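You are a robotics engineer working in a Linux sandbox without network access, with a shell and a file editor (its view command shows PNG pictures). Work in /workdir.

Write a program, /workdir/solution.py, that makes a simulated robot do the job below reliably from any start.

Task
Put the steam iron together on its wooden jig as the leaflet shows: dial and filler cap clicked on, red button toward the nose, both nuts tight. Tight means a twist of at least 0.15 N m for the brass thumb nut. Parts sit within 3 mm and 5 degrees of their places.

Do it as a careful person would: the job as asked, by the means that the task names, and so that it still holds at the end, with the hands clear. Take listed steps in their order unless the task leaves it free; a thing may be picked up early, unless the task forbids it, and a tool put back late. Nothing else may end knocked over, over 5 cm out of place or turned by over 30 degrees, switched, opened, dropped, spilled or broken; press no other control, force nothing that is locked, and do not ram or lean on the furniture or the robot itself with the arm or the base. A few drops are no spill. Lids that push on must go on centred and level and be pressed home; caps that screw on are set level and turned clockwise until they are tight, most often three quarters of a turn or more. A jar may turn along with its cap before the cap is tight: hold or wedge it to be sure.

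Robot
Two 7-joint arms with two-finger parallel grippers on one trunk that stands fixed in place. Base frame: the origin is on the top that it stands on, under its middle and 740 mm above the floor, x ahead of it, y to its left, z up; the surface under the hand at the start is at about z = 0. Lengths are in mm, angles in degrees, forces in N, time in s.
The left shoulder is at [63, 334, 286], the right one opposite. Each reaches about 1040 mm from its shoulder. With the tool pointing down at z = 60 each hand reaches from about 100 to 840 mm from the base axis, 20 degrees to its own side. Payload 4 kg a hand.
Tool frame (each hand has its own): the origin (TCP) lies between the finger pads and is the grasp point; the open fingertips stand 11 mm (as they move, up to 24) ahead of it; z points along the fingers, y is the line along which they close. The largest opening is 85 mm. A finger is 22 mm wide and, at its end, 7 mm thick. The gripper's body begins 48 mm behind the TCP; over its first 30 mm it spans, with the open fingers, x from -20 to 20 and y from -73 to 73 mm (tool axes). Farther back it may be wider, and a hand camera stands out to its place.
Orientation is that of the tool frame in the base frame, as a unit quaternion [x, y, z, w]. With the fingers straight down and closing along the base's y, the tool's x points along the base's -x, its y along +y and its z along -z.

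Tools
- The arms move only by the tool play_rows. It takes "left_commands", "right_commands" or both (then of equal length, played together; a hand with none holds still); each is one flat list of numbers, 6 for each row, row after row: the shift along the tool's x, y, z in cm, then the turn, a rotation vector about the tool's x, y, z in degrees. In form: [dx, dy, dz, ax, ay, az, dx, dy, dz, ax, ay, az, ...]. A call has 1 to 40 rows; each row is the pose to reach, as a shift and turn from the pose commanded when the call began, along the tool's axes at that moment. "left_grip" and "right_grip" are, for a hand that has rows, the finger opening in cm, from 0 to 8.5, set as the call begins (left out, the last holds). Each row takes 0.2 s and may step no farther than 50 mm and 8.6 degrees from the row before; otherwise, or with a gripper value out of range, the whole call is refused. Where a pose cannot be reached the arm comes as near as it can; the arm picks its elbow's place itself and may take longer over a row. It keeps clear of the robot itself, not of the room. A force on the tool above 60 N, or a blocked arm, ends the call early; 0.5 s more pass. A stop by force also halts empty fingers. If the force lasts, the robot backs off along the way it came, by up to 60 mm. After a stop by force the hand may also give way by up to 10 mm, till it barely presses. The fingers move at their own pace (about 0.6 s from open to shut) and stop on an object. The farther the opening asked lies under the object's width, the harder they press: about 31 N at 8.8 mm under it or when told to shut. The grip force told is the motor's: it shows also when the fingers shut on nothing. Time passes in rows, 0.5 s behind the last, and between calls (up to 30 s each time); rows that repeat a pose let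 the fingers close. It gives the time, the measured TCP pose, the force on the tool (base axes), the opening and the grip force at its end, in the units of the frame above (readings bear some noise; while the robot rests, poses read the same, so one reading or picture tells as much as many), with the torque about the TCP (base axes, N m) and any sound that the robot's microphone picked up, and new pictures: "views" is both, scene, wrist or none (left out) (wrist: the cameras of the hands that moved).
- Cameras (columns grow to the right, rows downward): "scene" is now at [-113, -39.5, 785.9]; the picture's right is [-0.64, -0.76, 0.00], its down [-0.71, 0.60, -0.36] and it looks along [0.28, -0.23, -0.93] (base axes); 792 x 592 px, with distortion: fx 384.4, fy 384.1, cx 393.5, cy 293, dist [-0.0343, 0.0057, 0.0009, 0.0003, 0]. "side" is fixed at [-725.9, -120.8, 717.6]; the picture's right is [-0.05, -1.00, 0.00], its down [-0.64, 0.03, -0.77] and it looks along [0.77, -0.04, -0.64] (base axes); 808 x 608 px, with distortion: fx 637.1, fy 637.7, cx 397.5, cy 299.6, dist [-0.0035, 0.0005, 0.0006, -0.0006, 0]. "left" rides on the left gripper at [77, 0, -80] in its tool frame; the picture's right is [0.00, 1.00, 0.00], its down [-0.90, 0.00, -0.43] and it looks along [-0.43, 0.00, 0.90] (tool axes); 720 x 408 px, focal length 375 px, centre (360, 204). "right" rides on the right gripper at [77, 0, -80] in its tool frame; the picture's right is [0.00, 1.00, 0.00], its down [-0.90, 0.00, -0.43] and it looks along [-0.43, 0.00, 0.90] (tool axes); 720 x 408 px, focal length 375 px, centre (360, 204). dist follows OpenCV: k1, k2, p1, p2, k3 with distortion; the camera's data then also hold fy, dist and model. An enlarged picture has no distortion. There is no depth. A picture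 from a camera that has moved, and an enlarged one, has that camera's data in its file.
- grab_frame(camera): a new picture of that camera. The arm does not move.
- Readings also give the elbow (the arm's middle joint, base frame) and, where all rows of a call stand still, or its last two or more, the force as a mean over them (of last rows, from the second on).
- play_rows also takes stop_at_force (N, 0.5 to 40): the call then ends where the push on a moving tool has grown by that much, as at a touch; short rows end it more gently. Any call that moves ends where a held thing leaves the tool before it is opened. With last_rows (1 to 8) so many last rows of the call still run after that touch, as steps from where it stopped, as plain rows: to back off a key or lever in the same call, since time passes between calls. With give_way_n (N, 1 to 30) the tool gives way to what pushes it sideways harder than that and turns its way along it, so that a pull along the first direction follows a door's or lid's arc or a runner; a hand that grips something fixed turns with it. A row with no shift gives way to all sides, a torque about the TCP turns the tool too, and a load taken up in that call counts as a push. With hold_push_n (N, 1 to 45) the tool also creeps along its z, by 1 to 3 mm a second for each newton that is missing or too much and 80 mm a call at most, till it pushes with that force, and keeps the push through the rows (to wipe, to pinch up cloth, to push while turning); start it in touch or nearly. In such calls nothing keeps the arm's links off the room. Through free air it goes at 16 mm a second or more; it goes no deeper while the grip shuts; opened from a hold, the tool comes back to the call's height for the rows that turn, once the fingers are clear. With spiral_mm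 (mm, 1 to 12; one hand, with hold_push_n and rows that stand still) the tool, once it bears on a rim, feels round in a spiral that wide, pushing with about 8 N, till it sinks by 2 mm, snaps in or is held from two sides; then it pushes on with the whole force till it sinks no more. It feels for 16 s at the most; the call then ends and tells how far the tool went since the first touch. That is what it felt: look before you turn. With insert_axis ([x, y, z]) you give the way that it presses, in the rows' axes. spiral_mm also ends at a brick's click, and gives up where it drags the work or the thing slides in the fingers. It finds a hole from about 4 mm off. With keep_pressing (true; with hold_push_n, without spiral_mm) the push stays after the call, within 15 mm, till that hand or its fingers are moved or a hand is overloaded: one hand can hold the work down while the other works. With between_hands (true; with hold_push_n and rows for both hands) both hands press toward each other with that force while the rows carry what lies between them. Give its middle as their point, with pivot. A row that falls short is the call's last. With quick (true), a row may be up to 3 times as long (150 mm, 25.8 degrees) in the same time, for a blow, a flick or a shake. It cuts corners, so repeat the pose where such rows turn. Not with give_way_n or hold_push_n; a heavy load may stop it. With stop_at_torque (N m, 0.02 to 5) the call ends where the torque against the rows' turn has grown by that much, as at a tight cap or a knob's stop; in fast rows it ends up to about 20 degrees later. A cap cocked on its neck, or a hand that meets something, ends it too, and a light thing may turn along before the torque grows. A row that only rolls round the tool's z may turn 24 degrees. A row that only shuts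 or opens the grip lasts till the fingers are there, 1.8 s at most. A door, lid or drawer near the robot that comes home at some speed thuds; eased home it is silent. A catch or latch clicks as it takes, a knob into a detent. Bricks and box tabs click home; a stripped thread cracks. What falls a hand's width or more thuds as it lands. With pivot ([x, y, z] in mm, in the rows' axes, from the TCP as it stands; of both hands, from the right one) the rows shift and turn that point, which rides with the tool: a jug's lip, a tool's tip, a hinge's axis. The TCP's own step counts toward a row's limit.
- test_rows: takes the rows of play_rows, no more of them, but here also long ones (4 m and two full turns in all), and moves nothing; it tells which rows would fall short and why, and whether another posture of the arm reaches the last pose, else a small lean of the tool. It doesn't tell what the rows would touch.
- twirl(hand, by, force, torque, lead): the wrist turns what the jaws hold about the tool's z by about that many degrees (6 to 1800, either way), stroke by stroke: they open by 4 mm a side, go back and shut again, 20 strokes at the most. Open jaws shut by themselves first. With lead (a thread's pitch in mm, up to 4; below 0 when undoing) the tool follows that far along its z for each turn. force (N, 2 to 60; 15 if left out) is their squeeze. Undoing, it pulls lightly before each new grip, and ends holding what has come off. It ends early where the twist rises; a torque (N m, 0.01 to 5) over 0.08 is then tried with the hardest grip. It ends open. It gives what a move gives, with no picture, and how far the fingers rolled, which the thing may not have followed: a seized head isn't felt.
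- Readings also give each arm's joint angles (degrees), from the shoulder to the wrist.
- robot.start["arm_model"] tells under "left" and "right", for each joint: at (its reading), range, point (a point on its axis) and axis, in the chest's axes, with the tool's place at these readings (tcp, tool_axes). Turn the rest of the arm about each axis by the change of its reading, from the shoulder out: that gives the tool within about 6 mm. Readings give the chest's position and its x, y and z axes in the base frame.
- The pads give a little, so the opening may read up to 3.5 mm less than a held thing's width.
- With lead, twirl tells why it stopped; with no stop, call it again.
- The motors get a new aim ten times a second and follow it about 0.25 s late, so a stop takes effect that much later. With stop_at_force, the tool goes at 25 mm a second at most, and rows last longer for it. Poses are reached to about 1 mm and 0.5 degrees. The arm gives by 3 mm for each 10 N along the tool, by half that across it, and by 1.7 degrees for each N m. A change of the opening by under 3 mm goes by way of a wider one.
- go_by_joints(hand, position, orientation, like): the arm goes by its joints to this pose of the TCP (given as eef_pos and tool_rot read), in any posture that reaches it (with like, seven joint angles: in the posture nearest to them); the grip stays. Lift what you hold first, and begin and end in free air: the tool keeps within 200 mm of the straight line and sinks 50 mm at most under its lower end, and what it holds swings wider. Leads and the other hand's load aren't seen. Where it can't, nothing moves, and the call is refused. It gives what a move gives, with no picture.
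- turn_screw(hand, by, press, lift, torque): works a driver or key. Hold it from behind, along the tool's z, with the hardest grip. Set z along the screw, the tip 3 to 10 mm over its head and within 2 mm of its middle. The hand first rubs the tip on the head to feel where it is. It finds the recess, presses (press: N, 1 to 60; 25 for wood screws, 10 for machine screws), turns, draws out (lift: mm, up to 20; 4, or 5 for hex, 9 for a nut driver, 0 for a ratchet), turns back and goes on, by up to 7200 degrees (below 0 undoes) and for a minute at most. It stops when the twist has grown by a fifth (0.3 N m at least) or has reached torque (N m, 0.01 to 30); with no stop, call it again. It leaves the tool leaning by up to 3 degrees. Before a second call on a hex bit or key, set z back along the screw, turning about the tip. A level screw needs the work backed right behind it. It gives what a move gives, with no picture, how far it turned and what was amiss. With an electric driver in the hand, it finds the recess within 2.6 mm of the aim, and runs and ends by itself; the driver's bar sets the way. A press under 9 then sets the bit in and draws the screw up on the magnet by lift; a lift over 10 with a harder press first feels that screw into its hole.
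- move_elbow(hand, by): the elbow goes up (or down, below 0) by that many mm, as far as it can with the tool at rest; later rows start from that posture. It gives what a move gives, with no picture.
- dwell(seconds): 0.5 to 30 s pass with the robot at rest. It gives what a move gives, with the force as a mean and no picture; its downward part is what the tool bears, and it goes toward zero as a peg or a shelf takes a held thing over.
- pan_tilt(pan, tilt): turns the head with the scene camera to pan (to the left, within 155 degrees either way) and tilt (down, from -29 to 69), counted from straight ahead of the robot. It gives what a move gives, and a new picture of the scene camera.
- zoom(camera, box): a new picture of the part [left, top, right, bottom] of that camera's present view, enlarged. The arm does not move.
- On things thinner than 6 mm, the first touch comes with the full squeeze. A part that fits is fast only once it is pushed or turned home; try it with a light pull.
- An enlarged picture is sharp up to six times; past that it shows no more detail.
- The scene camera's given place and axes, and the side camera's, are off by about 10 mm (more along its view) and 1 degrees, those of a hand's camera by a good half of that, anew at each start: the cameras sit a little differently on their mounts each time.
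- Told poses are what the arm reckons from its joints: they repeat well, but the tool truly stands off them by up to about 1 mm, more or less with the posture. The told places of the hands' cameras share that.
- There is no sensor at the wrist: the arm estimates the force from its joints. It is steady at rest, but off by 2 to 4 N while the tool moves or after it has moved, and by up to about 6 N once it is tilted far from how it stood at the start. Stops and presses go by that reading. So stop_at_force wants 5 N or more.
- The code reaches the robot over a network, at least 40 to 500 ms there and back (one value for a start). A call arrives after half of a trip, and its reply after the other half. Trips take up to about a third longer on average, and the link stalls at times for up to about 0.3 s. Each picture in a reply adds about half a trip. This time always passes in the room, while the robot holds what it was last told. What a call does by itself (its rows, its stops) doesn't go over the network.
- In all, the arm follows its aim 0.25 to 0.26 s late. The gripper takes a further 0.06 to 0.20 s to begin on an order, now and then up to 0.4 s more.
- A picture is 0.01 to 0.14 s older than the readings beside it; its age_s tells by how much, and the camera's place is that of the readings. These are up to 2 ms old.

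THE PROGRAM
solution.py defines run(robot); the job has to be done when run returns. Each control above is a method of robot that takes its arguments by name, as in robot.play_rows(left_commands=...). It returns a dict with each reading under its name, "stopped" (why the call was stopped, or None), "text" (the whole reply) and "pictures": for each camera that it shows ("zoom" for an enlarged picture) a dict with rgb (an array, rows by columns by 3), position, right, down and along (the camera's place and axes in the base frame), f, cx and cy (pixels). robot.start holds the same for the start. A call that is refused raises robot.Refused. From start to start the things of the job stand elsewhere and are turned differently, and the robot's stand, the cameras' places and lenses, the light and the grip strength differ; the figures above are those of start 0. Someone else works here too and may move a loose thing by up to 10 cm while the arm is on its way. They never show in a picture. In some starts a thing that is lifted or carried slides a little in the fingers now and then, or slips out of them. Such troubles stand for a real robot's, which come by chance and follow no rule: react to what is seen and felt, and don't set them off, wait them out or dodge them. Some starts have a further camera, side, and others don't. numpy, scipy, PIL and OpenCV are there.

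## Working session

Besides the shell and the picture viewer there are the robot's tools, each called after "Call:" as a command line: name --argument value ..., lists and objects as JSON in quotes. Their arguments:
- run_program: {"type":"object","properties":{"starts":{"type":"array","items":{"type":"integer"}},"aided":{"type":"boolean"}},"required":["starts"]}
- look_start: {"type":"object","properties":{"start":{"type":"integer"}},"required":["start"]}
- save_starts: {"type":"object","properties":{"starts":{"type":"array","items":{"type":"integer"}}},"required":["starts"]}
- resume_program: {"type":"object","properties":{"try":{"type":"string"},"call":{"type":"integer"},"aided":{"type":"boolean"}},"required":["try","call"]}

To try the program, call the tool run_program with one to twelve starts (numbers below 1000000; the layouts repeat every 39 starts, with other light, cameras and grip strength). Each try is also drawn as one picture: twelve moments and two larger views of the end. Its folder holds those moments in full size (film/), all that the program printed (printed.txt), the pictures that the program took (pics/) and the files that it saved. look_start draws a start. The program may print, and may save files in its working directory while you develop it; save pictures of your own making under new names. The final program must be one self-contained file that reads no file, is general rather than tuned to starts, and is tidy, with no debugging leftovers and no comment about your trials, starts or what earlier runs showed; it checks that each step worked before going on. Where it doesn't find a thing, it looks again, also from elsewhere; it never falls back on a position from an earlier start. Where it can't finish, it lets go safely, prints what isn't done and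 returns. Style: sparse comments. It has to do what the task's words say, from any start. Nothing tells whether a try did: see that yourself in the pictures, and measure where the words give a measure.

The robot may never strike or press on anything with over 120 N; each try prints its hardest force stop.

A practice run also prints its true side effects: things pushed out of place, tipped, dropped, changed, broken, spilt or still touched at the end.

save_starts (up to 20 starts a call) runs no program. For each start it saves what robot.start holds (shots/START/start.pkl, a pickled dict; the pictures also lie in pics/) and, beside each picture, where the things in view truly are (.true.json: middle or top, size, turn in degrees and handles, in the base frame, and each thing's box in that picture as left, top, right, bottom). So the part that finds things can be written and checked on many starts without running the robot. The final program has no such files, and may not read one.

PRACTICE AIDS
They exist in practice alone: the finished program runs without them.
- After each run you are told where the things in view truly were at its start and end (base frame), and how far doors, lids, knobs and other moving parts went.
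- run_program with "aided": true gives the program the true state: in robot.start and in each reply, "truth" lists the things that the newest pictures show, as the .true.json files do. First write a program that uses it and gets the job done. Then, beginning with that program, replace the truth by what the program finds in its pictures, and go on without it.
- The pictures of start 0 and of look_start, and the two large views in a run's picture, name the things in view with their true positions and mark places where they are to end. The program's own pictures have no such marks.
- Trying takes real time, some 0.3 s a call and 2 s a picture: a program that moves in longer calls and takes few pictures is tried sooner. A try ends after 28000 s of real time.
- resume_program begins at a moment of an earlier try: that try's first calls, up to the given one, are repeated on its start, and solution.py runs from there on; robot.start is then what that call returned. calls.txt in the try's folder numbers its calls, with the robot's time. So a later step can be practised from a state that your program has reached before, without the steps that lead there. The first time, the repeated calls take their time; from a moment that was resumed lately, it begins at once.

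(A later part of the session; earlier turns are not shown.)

Call:
run_program --starts '[133,134,135,136,137,138,139,140,141,142,143,144]'

```text
start 133: the program ran to its end; ended at 1578 s after 542 calls; force stops 0; side effects: none; picture: runs/037_start133/film.png
truly, at the start (base frame, mm): sole plate middle [210.0, 95.0, 67.0], turned 168.0 degrees; cream heat shield middle [176.0, -572.0, 9.0], turned 178.0 degrees; green water tank middle [481.0, 126.0, 19.0], turned 90.0 degrees; grey handle middle [443.0, -431.0, 33.0], turned -79.0 degrees; black heat dial middle [204.0, -196.0, 8.0], turned -76.0 degrees; yellow filler cap middle [146.0, -299.0, 8.0], turned -7.0 degrees; brass thumb nut middle [502.0, -187.0, 7.0], turned -20.0 degrees; brass thumb nut middle [578.0, -494.0, 7.0], turned -56.0 degrees; leaflet middle [643.0, -243.0, 133.0], turned -91.0 degrees
truly, at the end (base frame, mm): sole plate middle [310.0, -261.0, 79.0], turned -90.0 degrees; cream heat shield middle [310.0, -261.0, 27.0], turned -90.0 degrees; green water tank middle [310.0, -261.0, 54.0], turned -91.0 degrees; grey handle middle [310.0, -233.0, 97.0], turned -90.0 degrees; black heat dial middle [311.0, -234.0, 72.0], turned -87.0 degrees; yellow filler cap middle [309.0, -334.0, 72.0], turned -133.0 degrees; brass thumb nut middle [311.0, -171.0, 136.0], turned -76.0 degrees; brass thumb nut middle [310.0, -296.0, 136.0], turned -44.0 degrees
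Setback: the cap cannot be put on as it is held.
Setback: the cap has left the fingers.
Setback: the right arm was stopped: stopped (right hand): the held thing left the tool; the commanded pose is now the measured one.
Setback: the right arm was stopped: stopped in row 7 (right hand): the held thing left the tool; the commanded pose is now the measured one.
The iron is put together.

start 134: the program ran to its end; ended at 1077 s after 430 calls; force stops 0; side effects: none; picture: runs/037_start134/film.png
truly, at the start (base frame, mm): sole plate middle [145.0, 532.0, 67.0], turned 160.0 degrees; cream heat shield middle [311.0, -160.0, 9.0], turned -118.0 degrees; green water tank middle [441.0, 646.0, 19.0], turned 49.0 degrees; grey handle middle [459.0, 94.0, 33.0], turned 93.0 degrees; black heat dial middle [445.0, 329.0, 8.0], turned 163.0 degrees; yellow filler cap middle [202.0, 236.0, 8.0], turned 108.0 degrees; brass thumb nut middle [204.0, 188.0, 7.0], turned 85.0 degrees; brass thumb nut middle [431.0, 434.0, 7.0], turned -81.0 degrees; leaflet middle [660.0, 232.0, 133.0], turned -87.0 degrees
truly, at the end (base frame, mm): sole plate middle [310.0, 239.0, 79.0], turned -90.0 degrees; cream heat shield middle [310.0, 240.0, 27.0], turned -91.0 degrees; green water tank middle [309.0, 241.0, 54.0], turned -90.0 degrees; grey handle middle [310.0, 269.0, 97.0], turned -91.0 degrees; black heat dial middle [310.0, 268.0, 72.0], turned 131.0 degrees; yellow filler cap middle [309.0, 168.0, 72.0], turned 138.0 degrees; brass thumb nut middle [310.0, 204.0, 136.0], turned 18.0 degrees; brass thumb nut middle [311.0, 329.0, 136.0], turned -176.0 degrees
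The iron is put together.

start 135: the program ran to its end; ended at 1208 s after 463 calls; force stops 0; side effects: none; picture: runs/037_start135/film.png
truly, at the start (base frame, mm): sole plate middle [276.0, 103.0, 67.0], turned 90.0 degrees; cream heat shield middle [133.0, -525.0, 9.0], turned -119.0 degrees; green water tank middle [462.0, 121.0, 19.0], turned 89.0 degrees; grey handle middle [497.0, -532.0, 33.0], turned -85.0 degrees; black heat dial middle [419.0, -83.0, 8.0], turned 106.0 degrees; yellow filler cap middle [147.0, -197.0, 8.0], turned -95.0 degrees; brass thumb nut middle [453.0, -181.0, 7.0], turned 80.0 degrees; brass thumb nut middle [129.0, -262.0, 7.0], turned -55.0 degrees; leaflet middle [617.0, -220.0, 133.0], turned -90.0 degrees
truly, at the end (base frame, mm): sole plate middle [260.0, -210.0, 79.0], turned -91.0 degrees; cream heat shield middle [260.0, -210.0, 27.0], turned -91.0 degrees; green water tank middle [259.0, -210.0, 54.0], turned -91.0 degrees; grey handle middle [261.0, -182.0, 97.0], turned -91.0 degrees; black heat dial middle [260.0, -183.0, 72.0], turned 83.0 degrees; yellow filler cap middle [258.0, -283.0, 72.0], turned -96.0 degrees; brass thumb nut middle [261.0, -120.0, 136.0], turned 37.0 degrees; brass thumb nut middle [260.0, -245.0, 136.0], turned -132.0 degrees
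The iron is put together.

start 136: the program ran to its end; ended at 1199 s after 477 calls; force stops 0; side effects: none; picture: runs/037_start136/film.png
truly, at the start (base frame, mm): sole plate middle [181.0, 24.0, 67.0], turned -71.0 degrees; cream heat shield middle [82.0, -556.0, 9.0], turned 118.0 degrees; green water tank middle [439.0, 63.0, 19.0], turned 103.0 degrees; grey handle middle [322.0, -640.0, 33.0], turned -2.0 degrees; black heat dial middle [145.0, -293.0, 8.0], turned -45.0 degrees; yellow filler cap middle [431.0, -432.0, 8.0], turned 163.0 degrees; brass thumb nut middle [427.0, -163.0, 7.0], turned -130.0 degrees; brass thumb nut middle [154.0, -190.0, 7.0], turned -8.0 degrees; leaflet middle [602.0, -286.0, 133.0], turned -88.0 degrees
truly, at the end (base frame, mm): sole plate middle [259.0, -309.0, 79.0], turned -90.0 degrees; cream heat shield middle [259.0, -309.0, 27.0], turned -90.0 degrees; green water tank middle [259.0, -309.0, 54.0], turned -90.0 degrees; grey handle middle [259.0, -280.0, 97.0], turned -90.0 degrees; black heat dial middle [259.0, -282.0, 72.0], turned -38.0 degrees; yellow filler cap middle [259.0, -382.0, 72.0], turned -158.0 degrees; brass thumb nut middle [259.0, -219.0, 136.0], turned 165.0 degrees; brass thumb nut middle [259.0, -344.0, 136.0], turned 1.0 degrees
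The iron is put together.

start 137: the program ran to its end; ended at 1346 s after 522 calls; force stops 0; side effects: none; picture: runs/037_start137/film.png
truly, at the start (base frame, mm): sole plate middle [215.0, 106.0, 67.0], turned 91.0 degrees; cream heat shield middle [132.0, -525.0, 9.0], turned -26.0 degrees; green water tank middle [350.0, 64.0, 19.0], turned -75.0 degrees; grey handle middle [435.0, -523.0, 33.0], turned -41.0 degrees; black heat dial middle [552.0, 12.0, 8.0], turned 22.0 degrees; yellow filler cap middle [440.0, -177.0, 8.0], turned -41.0 degrees; brass thumb nut middle [206.0, -270.0, 7.0], turned 72.0 degrees; brass thumb nut middle [219.0, -75.0, 7.0], turned -46.0 degrees; leaflet middle [644.0, -376.0, 133.0], turned -92.0 degrees
truly, at the end (base frame, mm): sole plate middle [310.0, -261.0, 79.0], turned -90.0 degrees; cream heat shield middle [311.0, -261.0, 27.0], turned -90.0 degrees; green water tank middle [311.0, -260.0, 54.0], turned -90.0 degrees; grey handle middle [310.0, -232.0, 97.0], turned -90.0 degrees; black heat dial middle [311.0, -233.0, 72.0], turned 15.0 degrees; yellow filler cap middle [310.0, -333.0, 72.0], turned -98.0 degrees; brass thumb nut middle [310.0, -296.0, 136.0], turned 51.0 degrees; brass thumb nut middle [310.0, -171.0, 136.0], turned -64.0 degrees
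Setback: the shield has left the fingers.
Setback: the tank has left the fingers.
The iron is put together.

start 138: the program ran to its end; ended at 1183 s after 464 calls; force stops 0; side effects: none; picture: runs/037_start138/film.png
truly, at the start (base frame, mm): sole plate middle [365.0, -171.0, 67.0], turned -24.0 degrees; cream heat shield middle [944.0, -179.0, 9.0], turned 143.0 degrees; green water tank middle [221.0, 30.0, 19.0], turned 178.0 degrees; grey handle middle [941.0, 90.0, 33.0], turned -105.0 degrees; black heat dial middle [370.0, 116.0, 8.0], turned -25.0 degrees; yellow filler cap middle [550.0, -161.0, 8.0], turned 77.0 degrees; brass thumb nut middle [553.0, 101.0, 7.0], turned -89.0 degrees; brass thumb nut middle [664.0, 94.0, 7.0], turned 0.0 degrees; leaflet middle [557.0, 291.0, 133.0], turned -4.0 degrees
truly, at the end (base frame, mm): sole plate middle [610.0, -40.0, 79.0], turned 0.0 degrees; cream heat shield middle [610.0, -40.0, 27.0], turned 0.0 degrees; green water tank middle [608.0, -40.0, 54.0], turned 0.0 degrees; grey handle middle [581.0, -41.0, 97.0], turned 0.0 degrees; black heat dial middle [581.0, -40.0, 72.0], turned -22.0 degrees; yellow filler cap middle [681.0, -40.0, 72.0], turned 86.0 degrees; brass thumb nut middle [520.0, -40.0, 136.0], turned -158.0 degrees; brass thumb nut middle [645.0, -40.0, 136.0], turned -68.0 degrees; leaflet middle [557.0, 291.0, 133.0], turned -4.0 degrees
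The iron is put together.

start 139: the program ran to its end; ended at 1302 s after 539 calls; force stops 0; side effects: none; picture: runs/037_start139/film.png
truly, at the start (base frame, mm): sole plate middle [195.0, 177.0, 67.0], turned -171.0 degrees; cream heat shield middle [180.0, -527.0, 9.0], turned 134.0 degrees; green water tank middle [337.0, 50.0, 19.0], turned 0.0 degrees; grey handle middle [413.0, -444.0, 33.0], turned -59.0 degrees; black heat dial middle [156.0, -134.0, 8.0], turned 162.0 degrees; yellow filler cap middle [528.0, -373.0, 8.0], turned -1.0 degrees; brass thumb nut middle [383.0, 126.0, 7.0], turned 165.0 degrees; brass thumb nut middle [96.0, -158.0, 7.0], turned -172.0 degrees; leaflet middle [603.0, -77.0, 133.0], turned -81.0 degrees
truly, at the end (base frame, mm): sole plate middle [310.0, -160.0, 79.0], turned -91.0 degrees; cream heat shield middle [310.0, -160.0, 27.0], turned -91.0 degrees; green water tank middle [310.0, -160.0, 54.0], turned -91.0 degrees; grey handle middle [311.0, -132.0, 97.0], turned -91.0 degrees; black heat dial middle [311.0, -133.0, 72.0], turned -169.0 degrees; yellow filler cap middle [309.0, -233.0, 72.0], turned -52.0 degrees; brass thumb nut middle [311.0, -70.0, 136.0], turned 109.0 degrees; brass thumb nut middle [309.0, -195.0, 136.0], turned 145.0 degrees
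Setback: the cap does not sit in the fingers as it should.
Setback: the nut has left the fingers.
The iron is put together.

start 140: the program ran to its end; ended at 1203 s after 420 calls; force stops 0; side effects: none; picture: runs/037_start140/film.png
truly, at the start (base frame, mm): sole plate middle [234.0, -177.0, 67.0], turned -91.0 degrees; cream heat shield middle [808.0, -176.0, 9.0], turned 77.0 degrees; green water tank middle [257.0, 48.0, 19.0], turned 178.0 degrees; grey handle middle [889.0, 28.0, 33.0], turned 2.0 degrees; black heat dial middle [549.0, 93.0, 8.0], turned -133.0 degrees; yellow filler cap middle [463.0, -187.0, 8.0], turned 40.0 degrees; brass thumb nut middle [657.0, 112.0, 7.0], turned -98.0 degrees; brass thumb nut middle [707.0, 103.0, 7.0], turned -3.0 degrees; leaflet middle [651.0, 311.0, 133.0], turned 1.0 degrees
truly, at the end (base frame, mm): sole plate middle [611.0, -40.0, 79.0], turned -1.0 degrees; cream heat shield middle [611.0, -40.0, 27.0], turned -1.0 degrees; green water tank middle [610.0, -40.0, 54.0], turned -1.0 degrees; grey handle middle [583.0, -40.0, 97.0], turned -1.0 degrees; black heat dial middle [583.0, -40.0, 72.0], turned -146.0 degrees; yellow filler cap middle [683.0, -41.0, 72.0], turned 29.0 degrees; brass thumb nut middle [521.0, -39.0, 136.0], turned -173.0 degrees; brass thumb nut middle [646.0, -41.0, 136.0], turned -89.0 degrees
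The iron is put together.

start 141: the program ran to its end; ended at 1028 s after 408 calls; force stops 0; side effects: none; picture: runs/037_start141/film.png
truly, at the start (base frame, mm): sole plate middle [317.0, -226.0, 67.0], turned -34.0 degrees; cream heat shield middle [818.0, -238.0, 9.0], turned 30.0 degrees; green water tank middle [228.0, 84.0, 19.0], turned -9.0 degrees; grey handle middle [792.0, -26.0, 33.0], turned 5.0 degrees; black heat dial middle [396.0, 120.0, 8.0], turned -164.0 degrees; yellow filler cap middle [753.0, 69.0, 8.0], turned 51.0 degrees; brass thumb nut middle [539.0, -202.0, 7.0], turned -92.0 degrees; brass thumb nut middle [459.0, 142.0, 7.0], turned 107.0 degrees; leaflet middle [572.0, 314.0, 133.0], turned -3.0 degrees
truly, at the end (base frame, mm): sole plate middle [511.0, -40.0, 79.0], turned 0.0 degrees; cream heat shield middle [511.0, -41.0, 27.0], turned 0.0 degrees; green water tank middle [510.0, -40.0, 54.0], turned -1.0 degrees; grey handle middle [482.0, -40.0, 97.0], turned -1.0 degrees; black heat dial middle [483.0, -40.0, 72.0], turned -165.0 degrees; yellow filler cap middle [583.0, -41.0, 72.0], turned 70.0 degrees; brass thumb nut middle [546.0, -41.0, 136.0], turned -178.0 degrees; brass thumb nut middle [421.0, -40.0, 136.0], turned 13.0 degrees
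The iron is put together.

start 142: the program ran to its end; ended at 1010 s after 391 calls; force stops 0; side effects: none; picture: runs/037_start142/film.png
truly, at the start (base frame, mm): sole plate middle [113.0, 623.0, 67.0], turned 84.0 degrees; cream heat shield middle [202.0, -67.0, 9.0], turned 54.0 degrees; green water tank middle [317.0, 481.0, 19.0], turned 18.0 degrees; grey handle middle [368.0, -16.0, 33.0], turned 93.0 degrees; black heat dial middle [480.0, 293.0, 8.0], turned -33.0 degrees; yellow filler cap middle [496.0, 504.0, 8.0], turned -106.0 degrees; brass thumb nut middle [470.0, 221.0, 7.0], turned 118.0 degrees; brass thumb nut middle [474.0, 2.0, 7.0], turned -81.0 degrees; leaflet middle [645.0, 179.0, 133.0], turned -95.0 degrees
truly, at the end (base frame, mm): sole plate middle [309.0, 240.0, 79.0], turned -90.0 degrees; cream heat shield middle [309.0, 240.0, 27.0], turned -90.0 degrees; green water tank middle [309.0, 241.0, 54.0], turned -90.0 degrees; grey handle middle [309.0, 269.0, 97.0], turned -90.0 degrees; black heat dial middle [309.0, 268.0, 72.0], turned -62.0 degrees; yellow filler cap middle [309.0, 168.0, 72.0], turned -125.0 degrees; brass thumb nut middle [309.0, 330.0, 136.0], turned 43.0 degrees; brass thumb nut middle [309.0, 205.0, 136.0], turned -116.0 degrees
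The iron is put together.

start 143: the program ran to its end; ended at 1078 s after 423 calls; force stops 0; side effects: none; picture: runs/037_start143/film.png
truly, at the start (base frame, mm): sole plate middle [283.0, -177.0, 67.0], turned -3.0 degrees; cream heat shield middle [719.0, -248.0, 9.0], turned -178.0 degrees; green water tank middle [206.0, 61.0, 19.0], turned 51.0 degrees; grey handle middle [919.0, 44.0, 33.0], turned 39.0 degrees; black heat dial middle [613.0, 140.0, 8.0], turned 81.0 degrees; yellow filler cap middle [485.0, 99.0, 8.0], turned -151.0 degrees; brass thumb nut middle [719.0, 120.0, 7.0], turned -104.0 degrees; brass thumb nut middle [434.0, 96.0, 7.0], turned -149.0 degrees; leaflet middle [640.0, 305.0, 133.0], turned -6.0 degrees
truly, at the end (base frame, mm): sole plate middle [610.0, -40.0, 79.0], turned 0.0 degrees; cream heat shield middle [610.0, -40.0, 27.0], turned 0.0 degrees; green water tank middle [609.0, -40.0, 54.0], turned 0.0 degrees; grey handle middle [581.0, -39.0, 97.0], turned 0.0 degrees; black heat dial middle [582.0, -40.0, 72.0], turned 49.0 degrees; yellow filler cap middle [682.0, -40.0, 72.0], turned -131.0 degrees; brass thumb nut middle [645.0, -40.0, 136.0], turned 162.0 degrees; brass thumb nut middle [520.0, -39.0, 136.0], turned 92.0 degrees
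The iron is put together.

start 144: the program ran to its end; ended at 1504 s after 574 calls; force stops 0; side effects: none; picture: runs/037_start144/film.png
truly, at the start (base frame, mm): sole plate middle [258.0, 365.0, 67.0], turned -139.0 degrees; cream heat shield middle [265.0, -444.0, 9.0], turned 139.0 degrees; green water tank middle [484.0, 173.0, 19.0], turned -86.0 degrees; grey handle middle [455.0, -142.0, 33.0], turned -106.0 degrees; black heat dial middle [326.0, 180.0, 8.0], turned 124.0 degrees; yellow filler cap middle [147.0, 138.0, 8.0], turned -83.0 degrees; brass thumb nut middle [542.0, -355.0, 7.0], turned 66.0 degrees; brass thumb nut middle [170.0, 10.0, 7.0], turned -51.0 degrees; leaflet middle [645.0, -19.0, 133.0], turned -87.0 degrees
truly, at the end (base frame, mm): sole plate middle [310.0, -59.0, 79.0], turned -90.0 degrees; cream heat shield middle [309.0, -59.0, 27.0], turned -90.0 degrees; green water tank middle [309.0, -59.0, 54.0], turned -90.0 degrees; grey handle middle [310.0, -30.0, 97.0], turned -90.0 degrees; black heat dial middle [309.0, -32.0, 72.0], turned 94.0 degrees; yellow filler cap middle [309.0, -132.0, 72.0], turned -57.0 degrees; brass thumb nut middle [310.0, -94.0, 136.0], turned -4.0 degrees; brass thumb nut middle [310.0, 31.0, 136.0], turned -132.0 degrees
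Setback: the right arm was stopped: stopped in row 8 (right hand): the held thing left the tool; the commanded pose is now the measured one.
Setback: the right arm was stopped: stopped in row 8 (right hand): the held thing left the tool; the commanded pose is now the measured one.
The iron is put together.
```

```bash
cd /workdir && cmp solution.py tmp/final_037.py && cmp solution.py runs/037_start144/solution.py && echo same; python - <<'EOF'
import cv2,numpy as np
tiles=[]
for s in range(133,145):
    im=cv2.imread(f'runs/037_start{s}/film.png')
    t=cv2.resize(im[600:],(800,250),interpolation=cv2.INTER_AREA)
    cv2.putText(t,str(s),(4,20),0,0.7,(0,255,255),2); tiles.append(t)
cv2.imwrite('tmp/m.png',np.vstack([np.hstack(tiles[i:i+2]) for i in range(0,12,2)]))
# true end positions: plate, shield, tank, handle, dial, cap, heel nut, nose nut; then the jig's turn
E={133:([310,-261],[310,-261],[310,-261],[310,-233],[311,-234],[309,-334],[311,-171],[310,-296],-90),
134:([310,239],[310,240],[309,241],[310,269],[310,268],[309,168],[311,329],[310,204],-90),
135:([260,-210],[260,-210],[259,-210],[261,-182],[260,-183],[258,-283],[261,-120],[260,-245],-90),
136:([259,-309],[259,-309],[259,-309],[259,-280],[259,-282],[259,-382],[259,-219],[259,-344],-90),
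137:([310,-261],[311,-261],[311,-260],[310,-232],[311,-233],[310,-333],[310,-171],[310,-296],-90),
138:([610,-40],[610,-40],[608,-40],[581,-41],[581,-40],[681,-40],[520,-40],[645,-40],0),
139:([310,-160],[310,-160],[310,-160],[311,-132],[311,-133],[309,-233],[311,-70],[309,-195],-90),
140:([611,-40],[611,-40],[610,-40],[583,-40],[583,-40],[683,-41],[521,-39],[646,-41],0),
141:([511,-40],[511,-41],[510,-40],[482,-40],[483,-40],[583,-41],[421,-40],[546,-41],0),
142:([309,240],[309,240],[309,241],[309,269],[309,268],[309,168],[309,330],[309,205],-90),
143:([610,-40],[610,-40],[609,-40],[581,-39],[582,-40],[682,-40],[520,-39],[645,-40],0),
144:([310,-59],[309,-59],[309,-59],[310,-30],[309,-32],[309,-132],[310,31],[310,-94],-90)}
along=np.array([0,0,-1,-28.5,-28,72,-90,35])
for s,e in E.items():
    P=np.array(e[:8],float); a=np.radians(e[8]); d=np.array([np.cos(a),np.sin(a)])
    jig=np.round((P[0]-10)/50)*50+10; jig[1]=np.round((P[0,1]-(10 if a==0 else 40))/50)*50+(10 if a==0 else 40)
    print(s,'worst off, vs plate',np.linalg.norm(P-P[0]-along[:,None]*d,axis=1).max().round(1),'vs jig',np.linalg.norm(P-jig-along[:,None]*d,axis=1).max().round(1))
EOF
grep -c "left the" runs/037_*/printed.txt | tr '\n' ' '
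```

```text
same
133 worst off, vs plate 1.4 vs jig 2.2
134 worst off, vs plate 1.5 vs jig 1.4
135 worst off, vs plate 2.2 vs jig 2.2
136 worst off, vs plate 1.0 vs jig 1.8
137 worst off, vs plate 1.0 vs jig 1.4
138 worst off, vs plate 1.1 vs jig 1.1
139 worst off, vs plate 1.4 vs jig 1.4
140 worst off, vs plate 1.0 vs jig 1.5
141 worst off, vs plate 1.0 vs jig 1.4
142 worst off, vs plate 0.5 vs jig 1.1
143 worst off, vs plate 1.1 vs jig 1.1
144 worst off, vs plate 1.4 vs jig 1.5
runs/037_start133/printed.txt:3 runs/037_start134/printed.txt:0 runs/037_start135/printed.txt:0 runs/037_start136/printed.txt:0 runs/037_start137/printed.txt:2 runs/037_start138/printed.txt:0 runs/037_start139/printed.txt:1 runs/037_start140/printed.txt:0 runs/037_start141/printed.txt:0 runs/037_start142/printed.txt:0 runs/037_start143/printed.txt:0 runs/037_start144/printed.txt:2 
```

View /workdir/tmp/m.png

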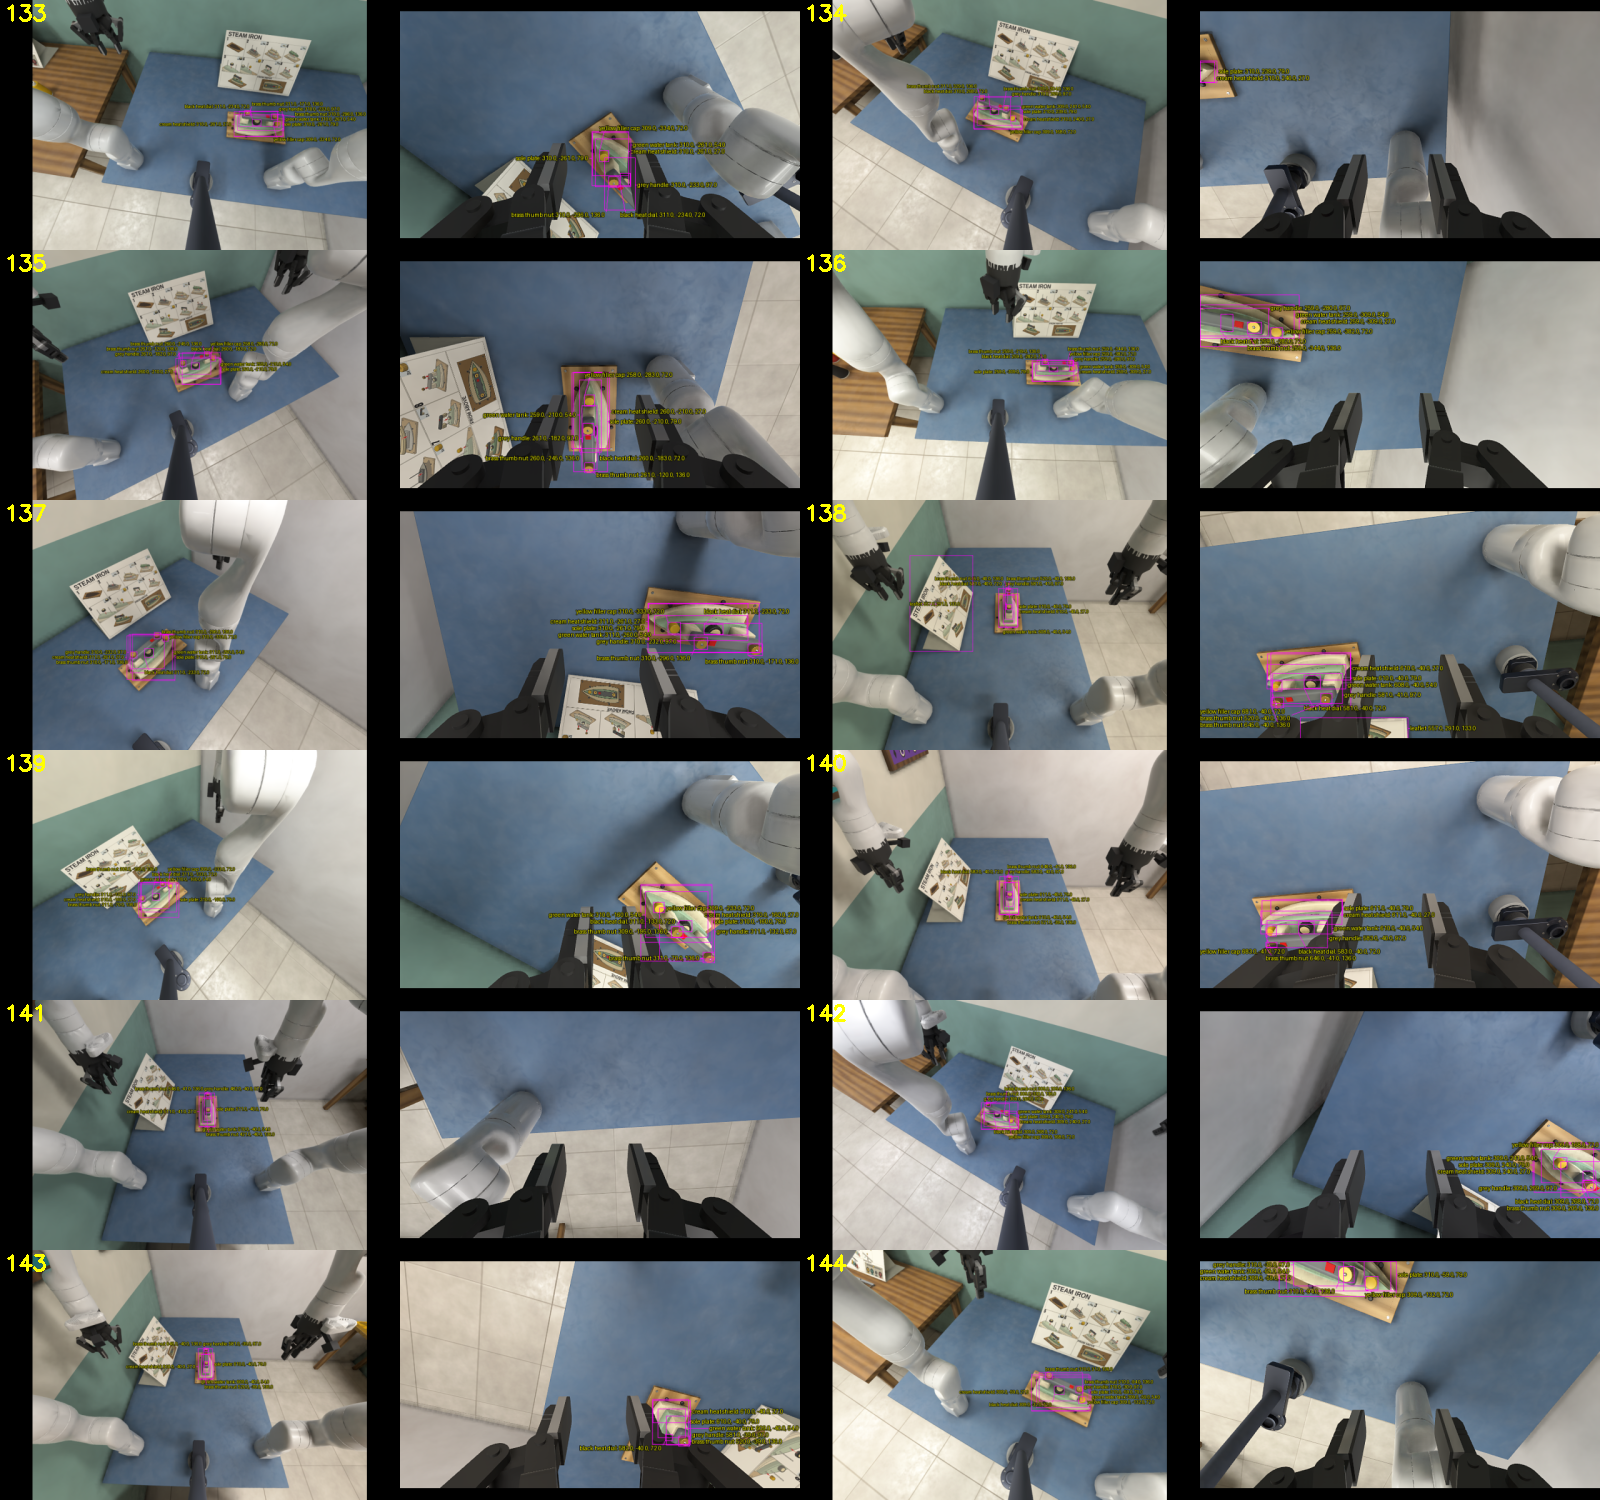

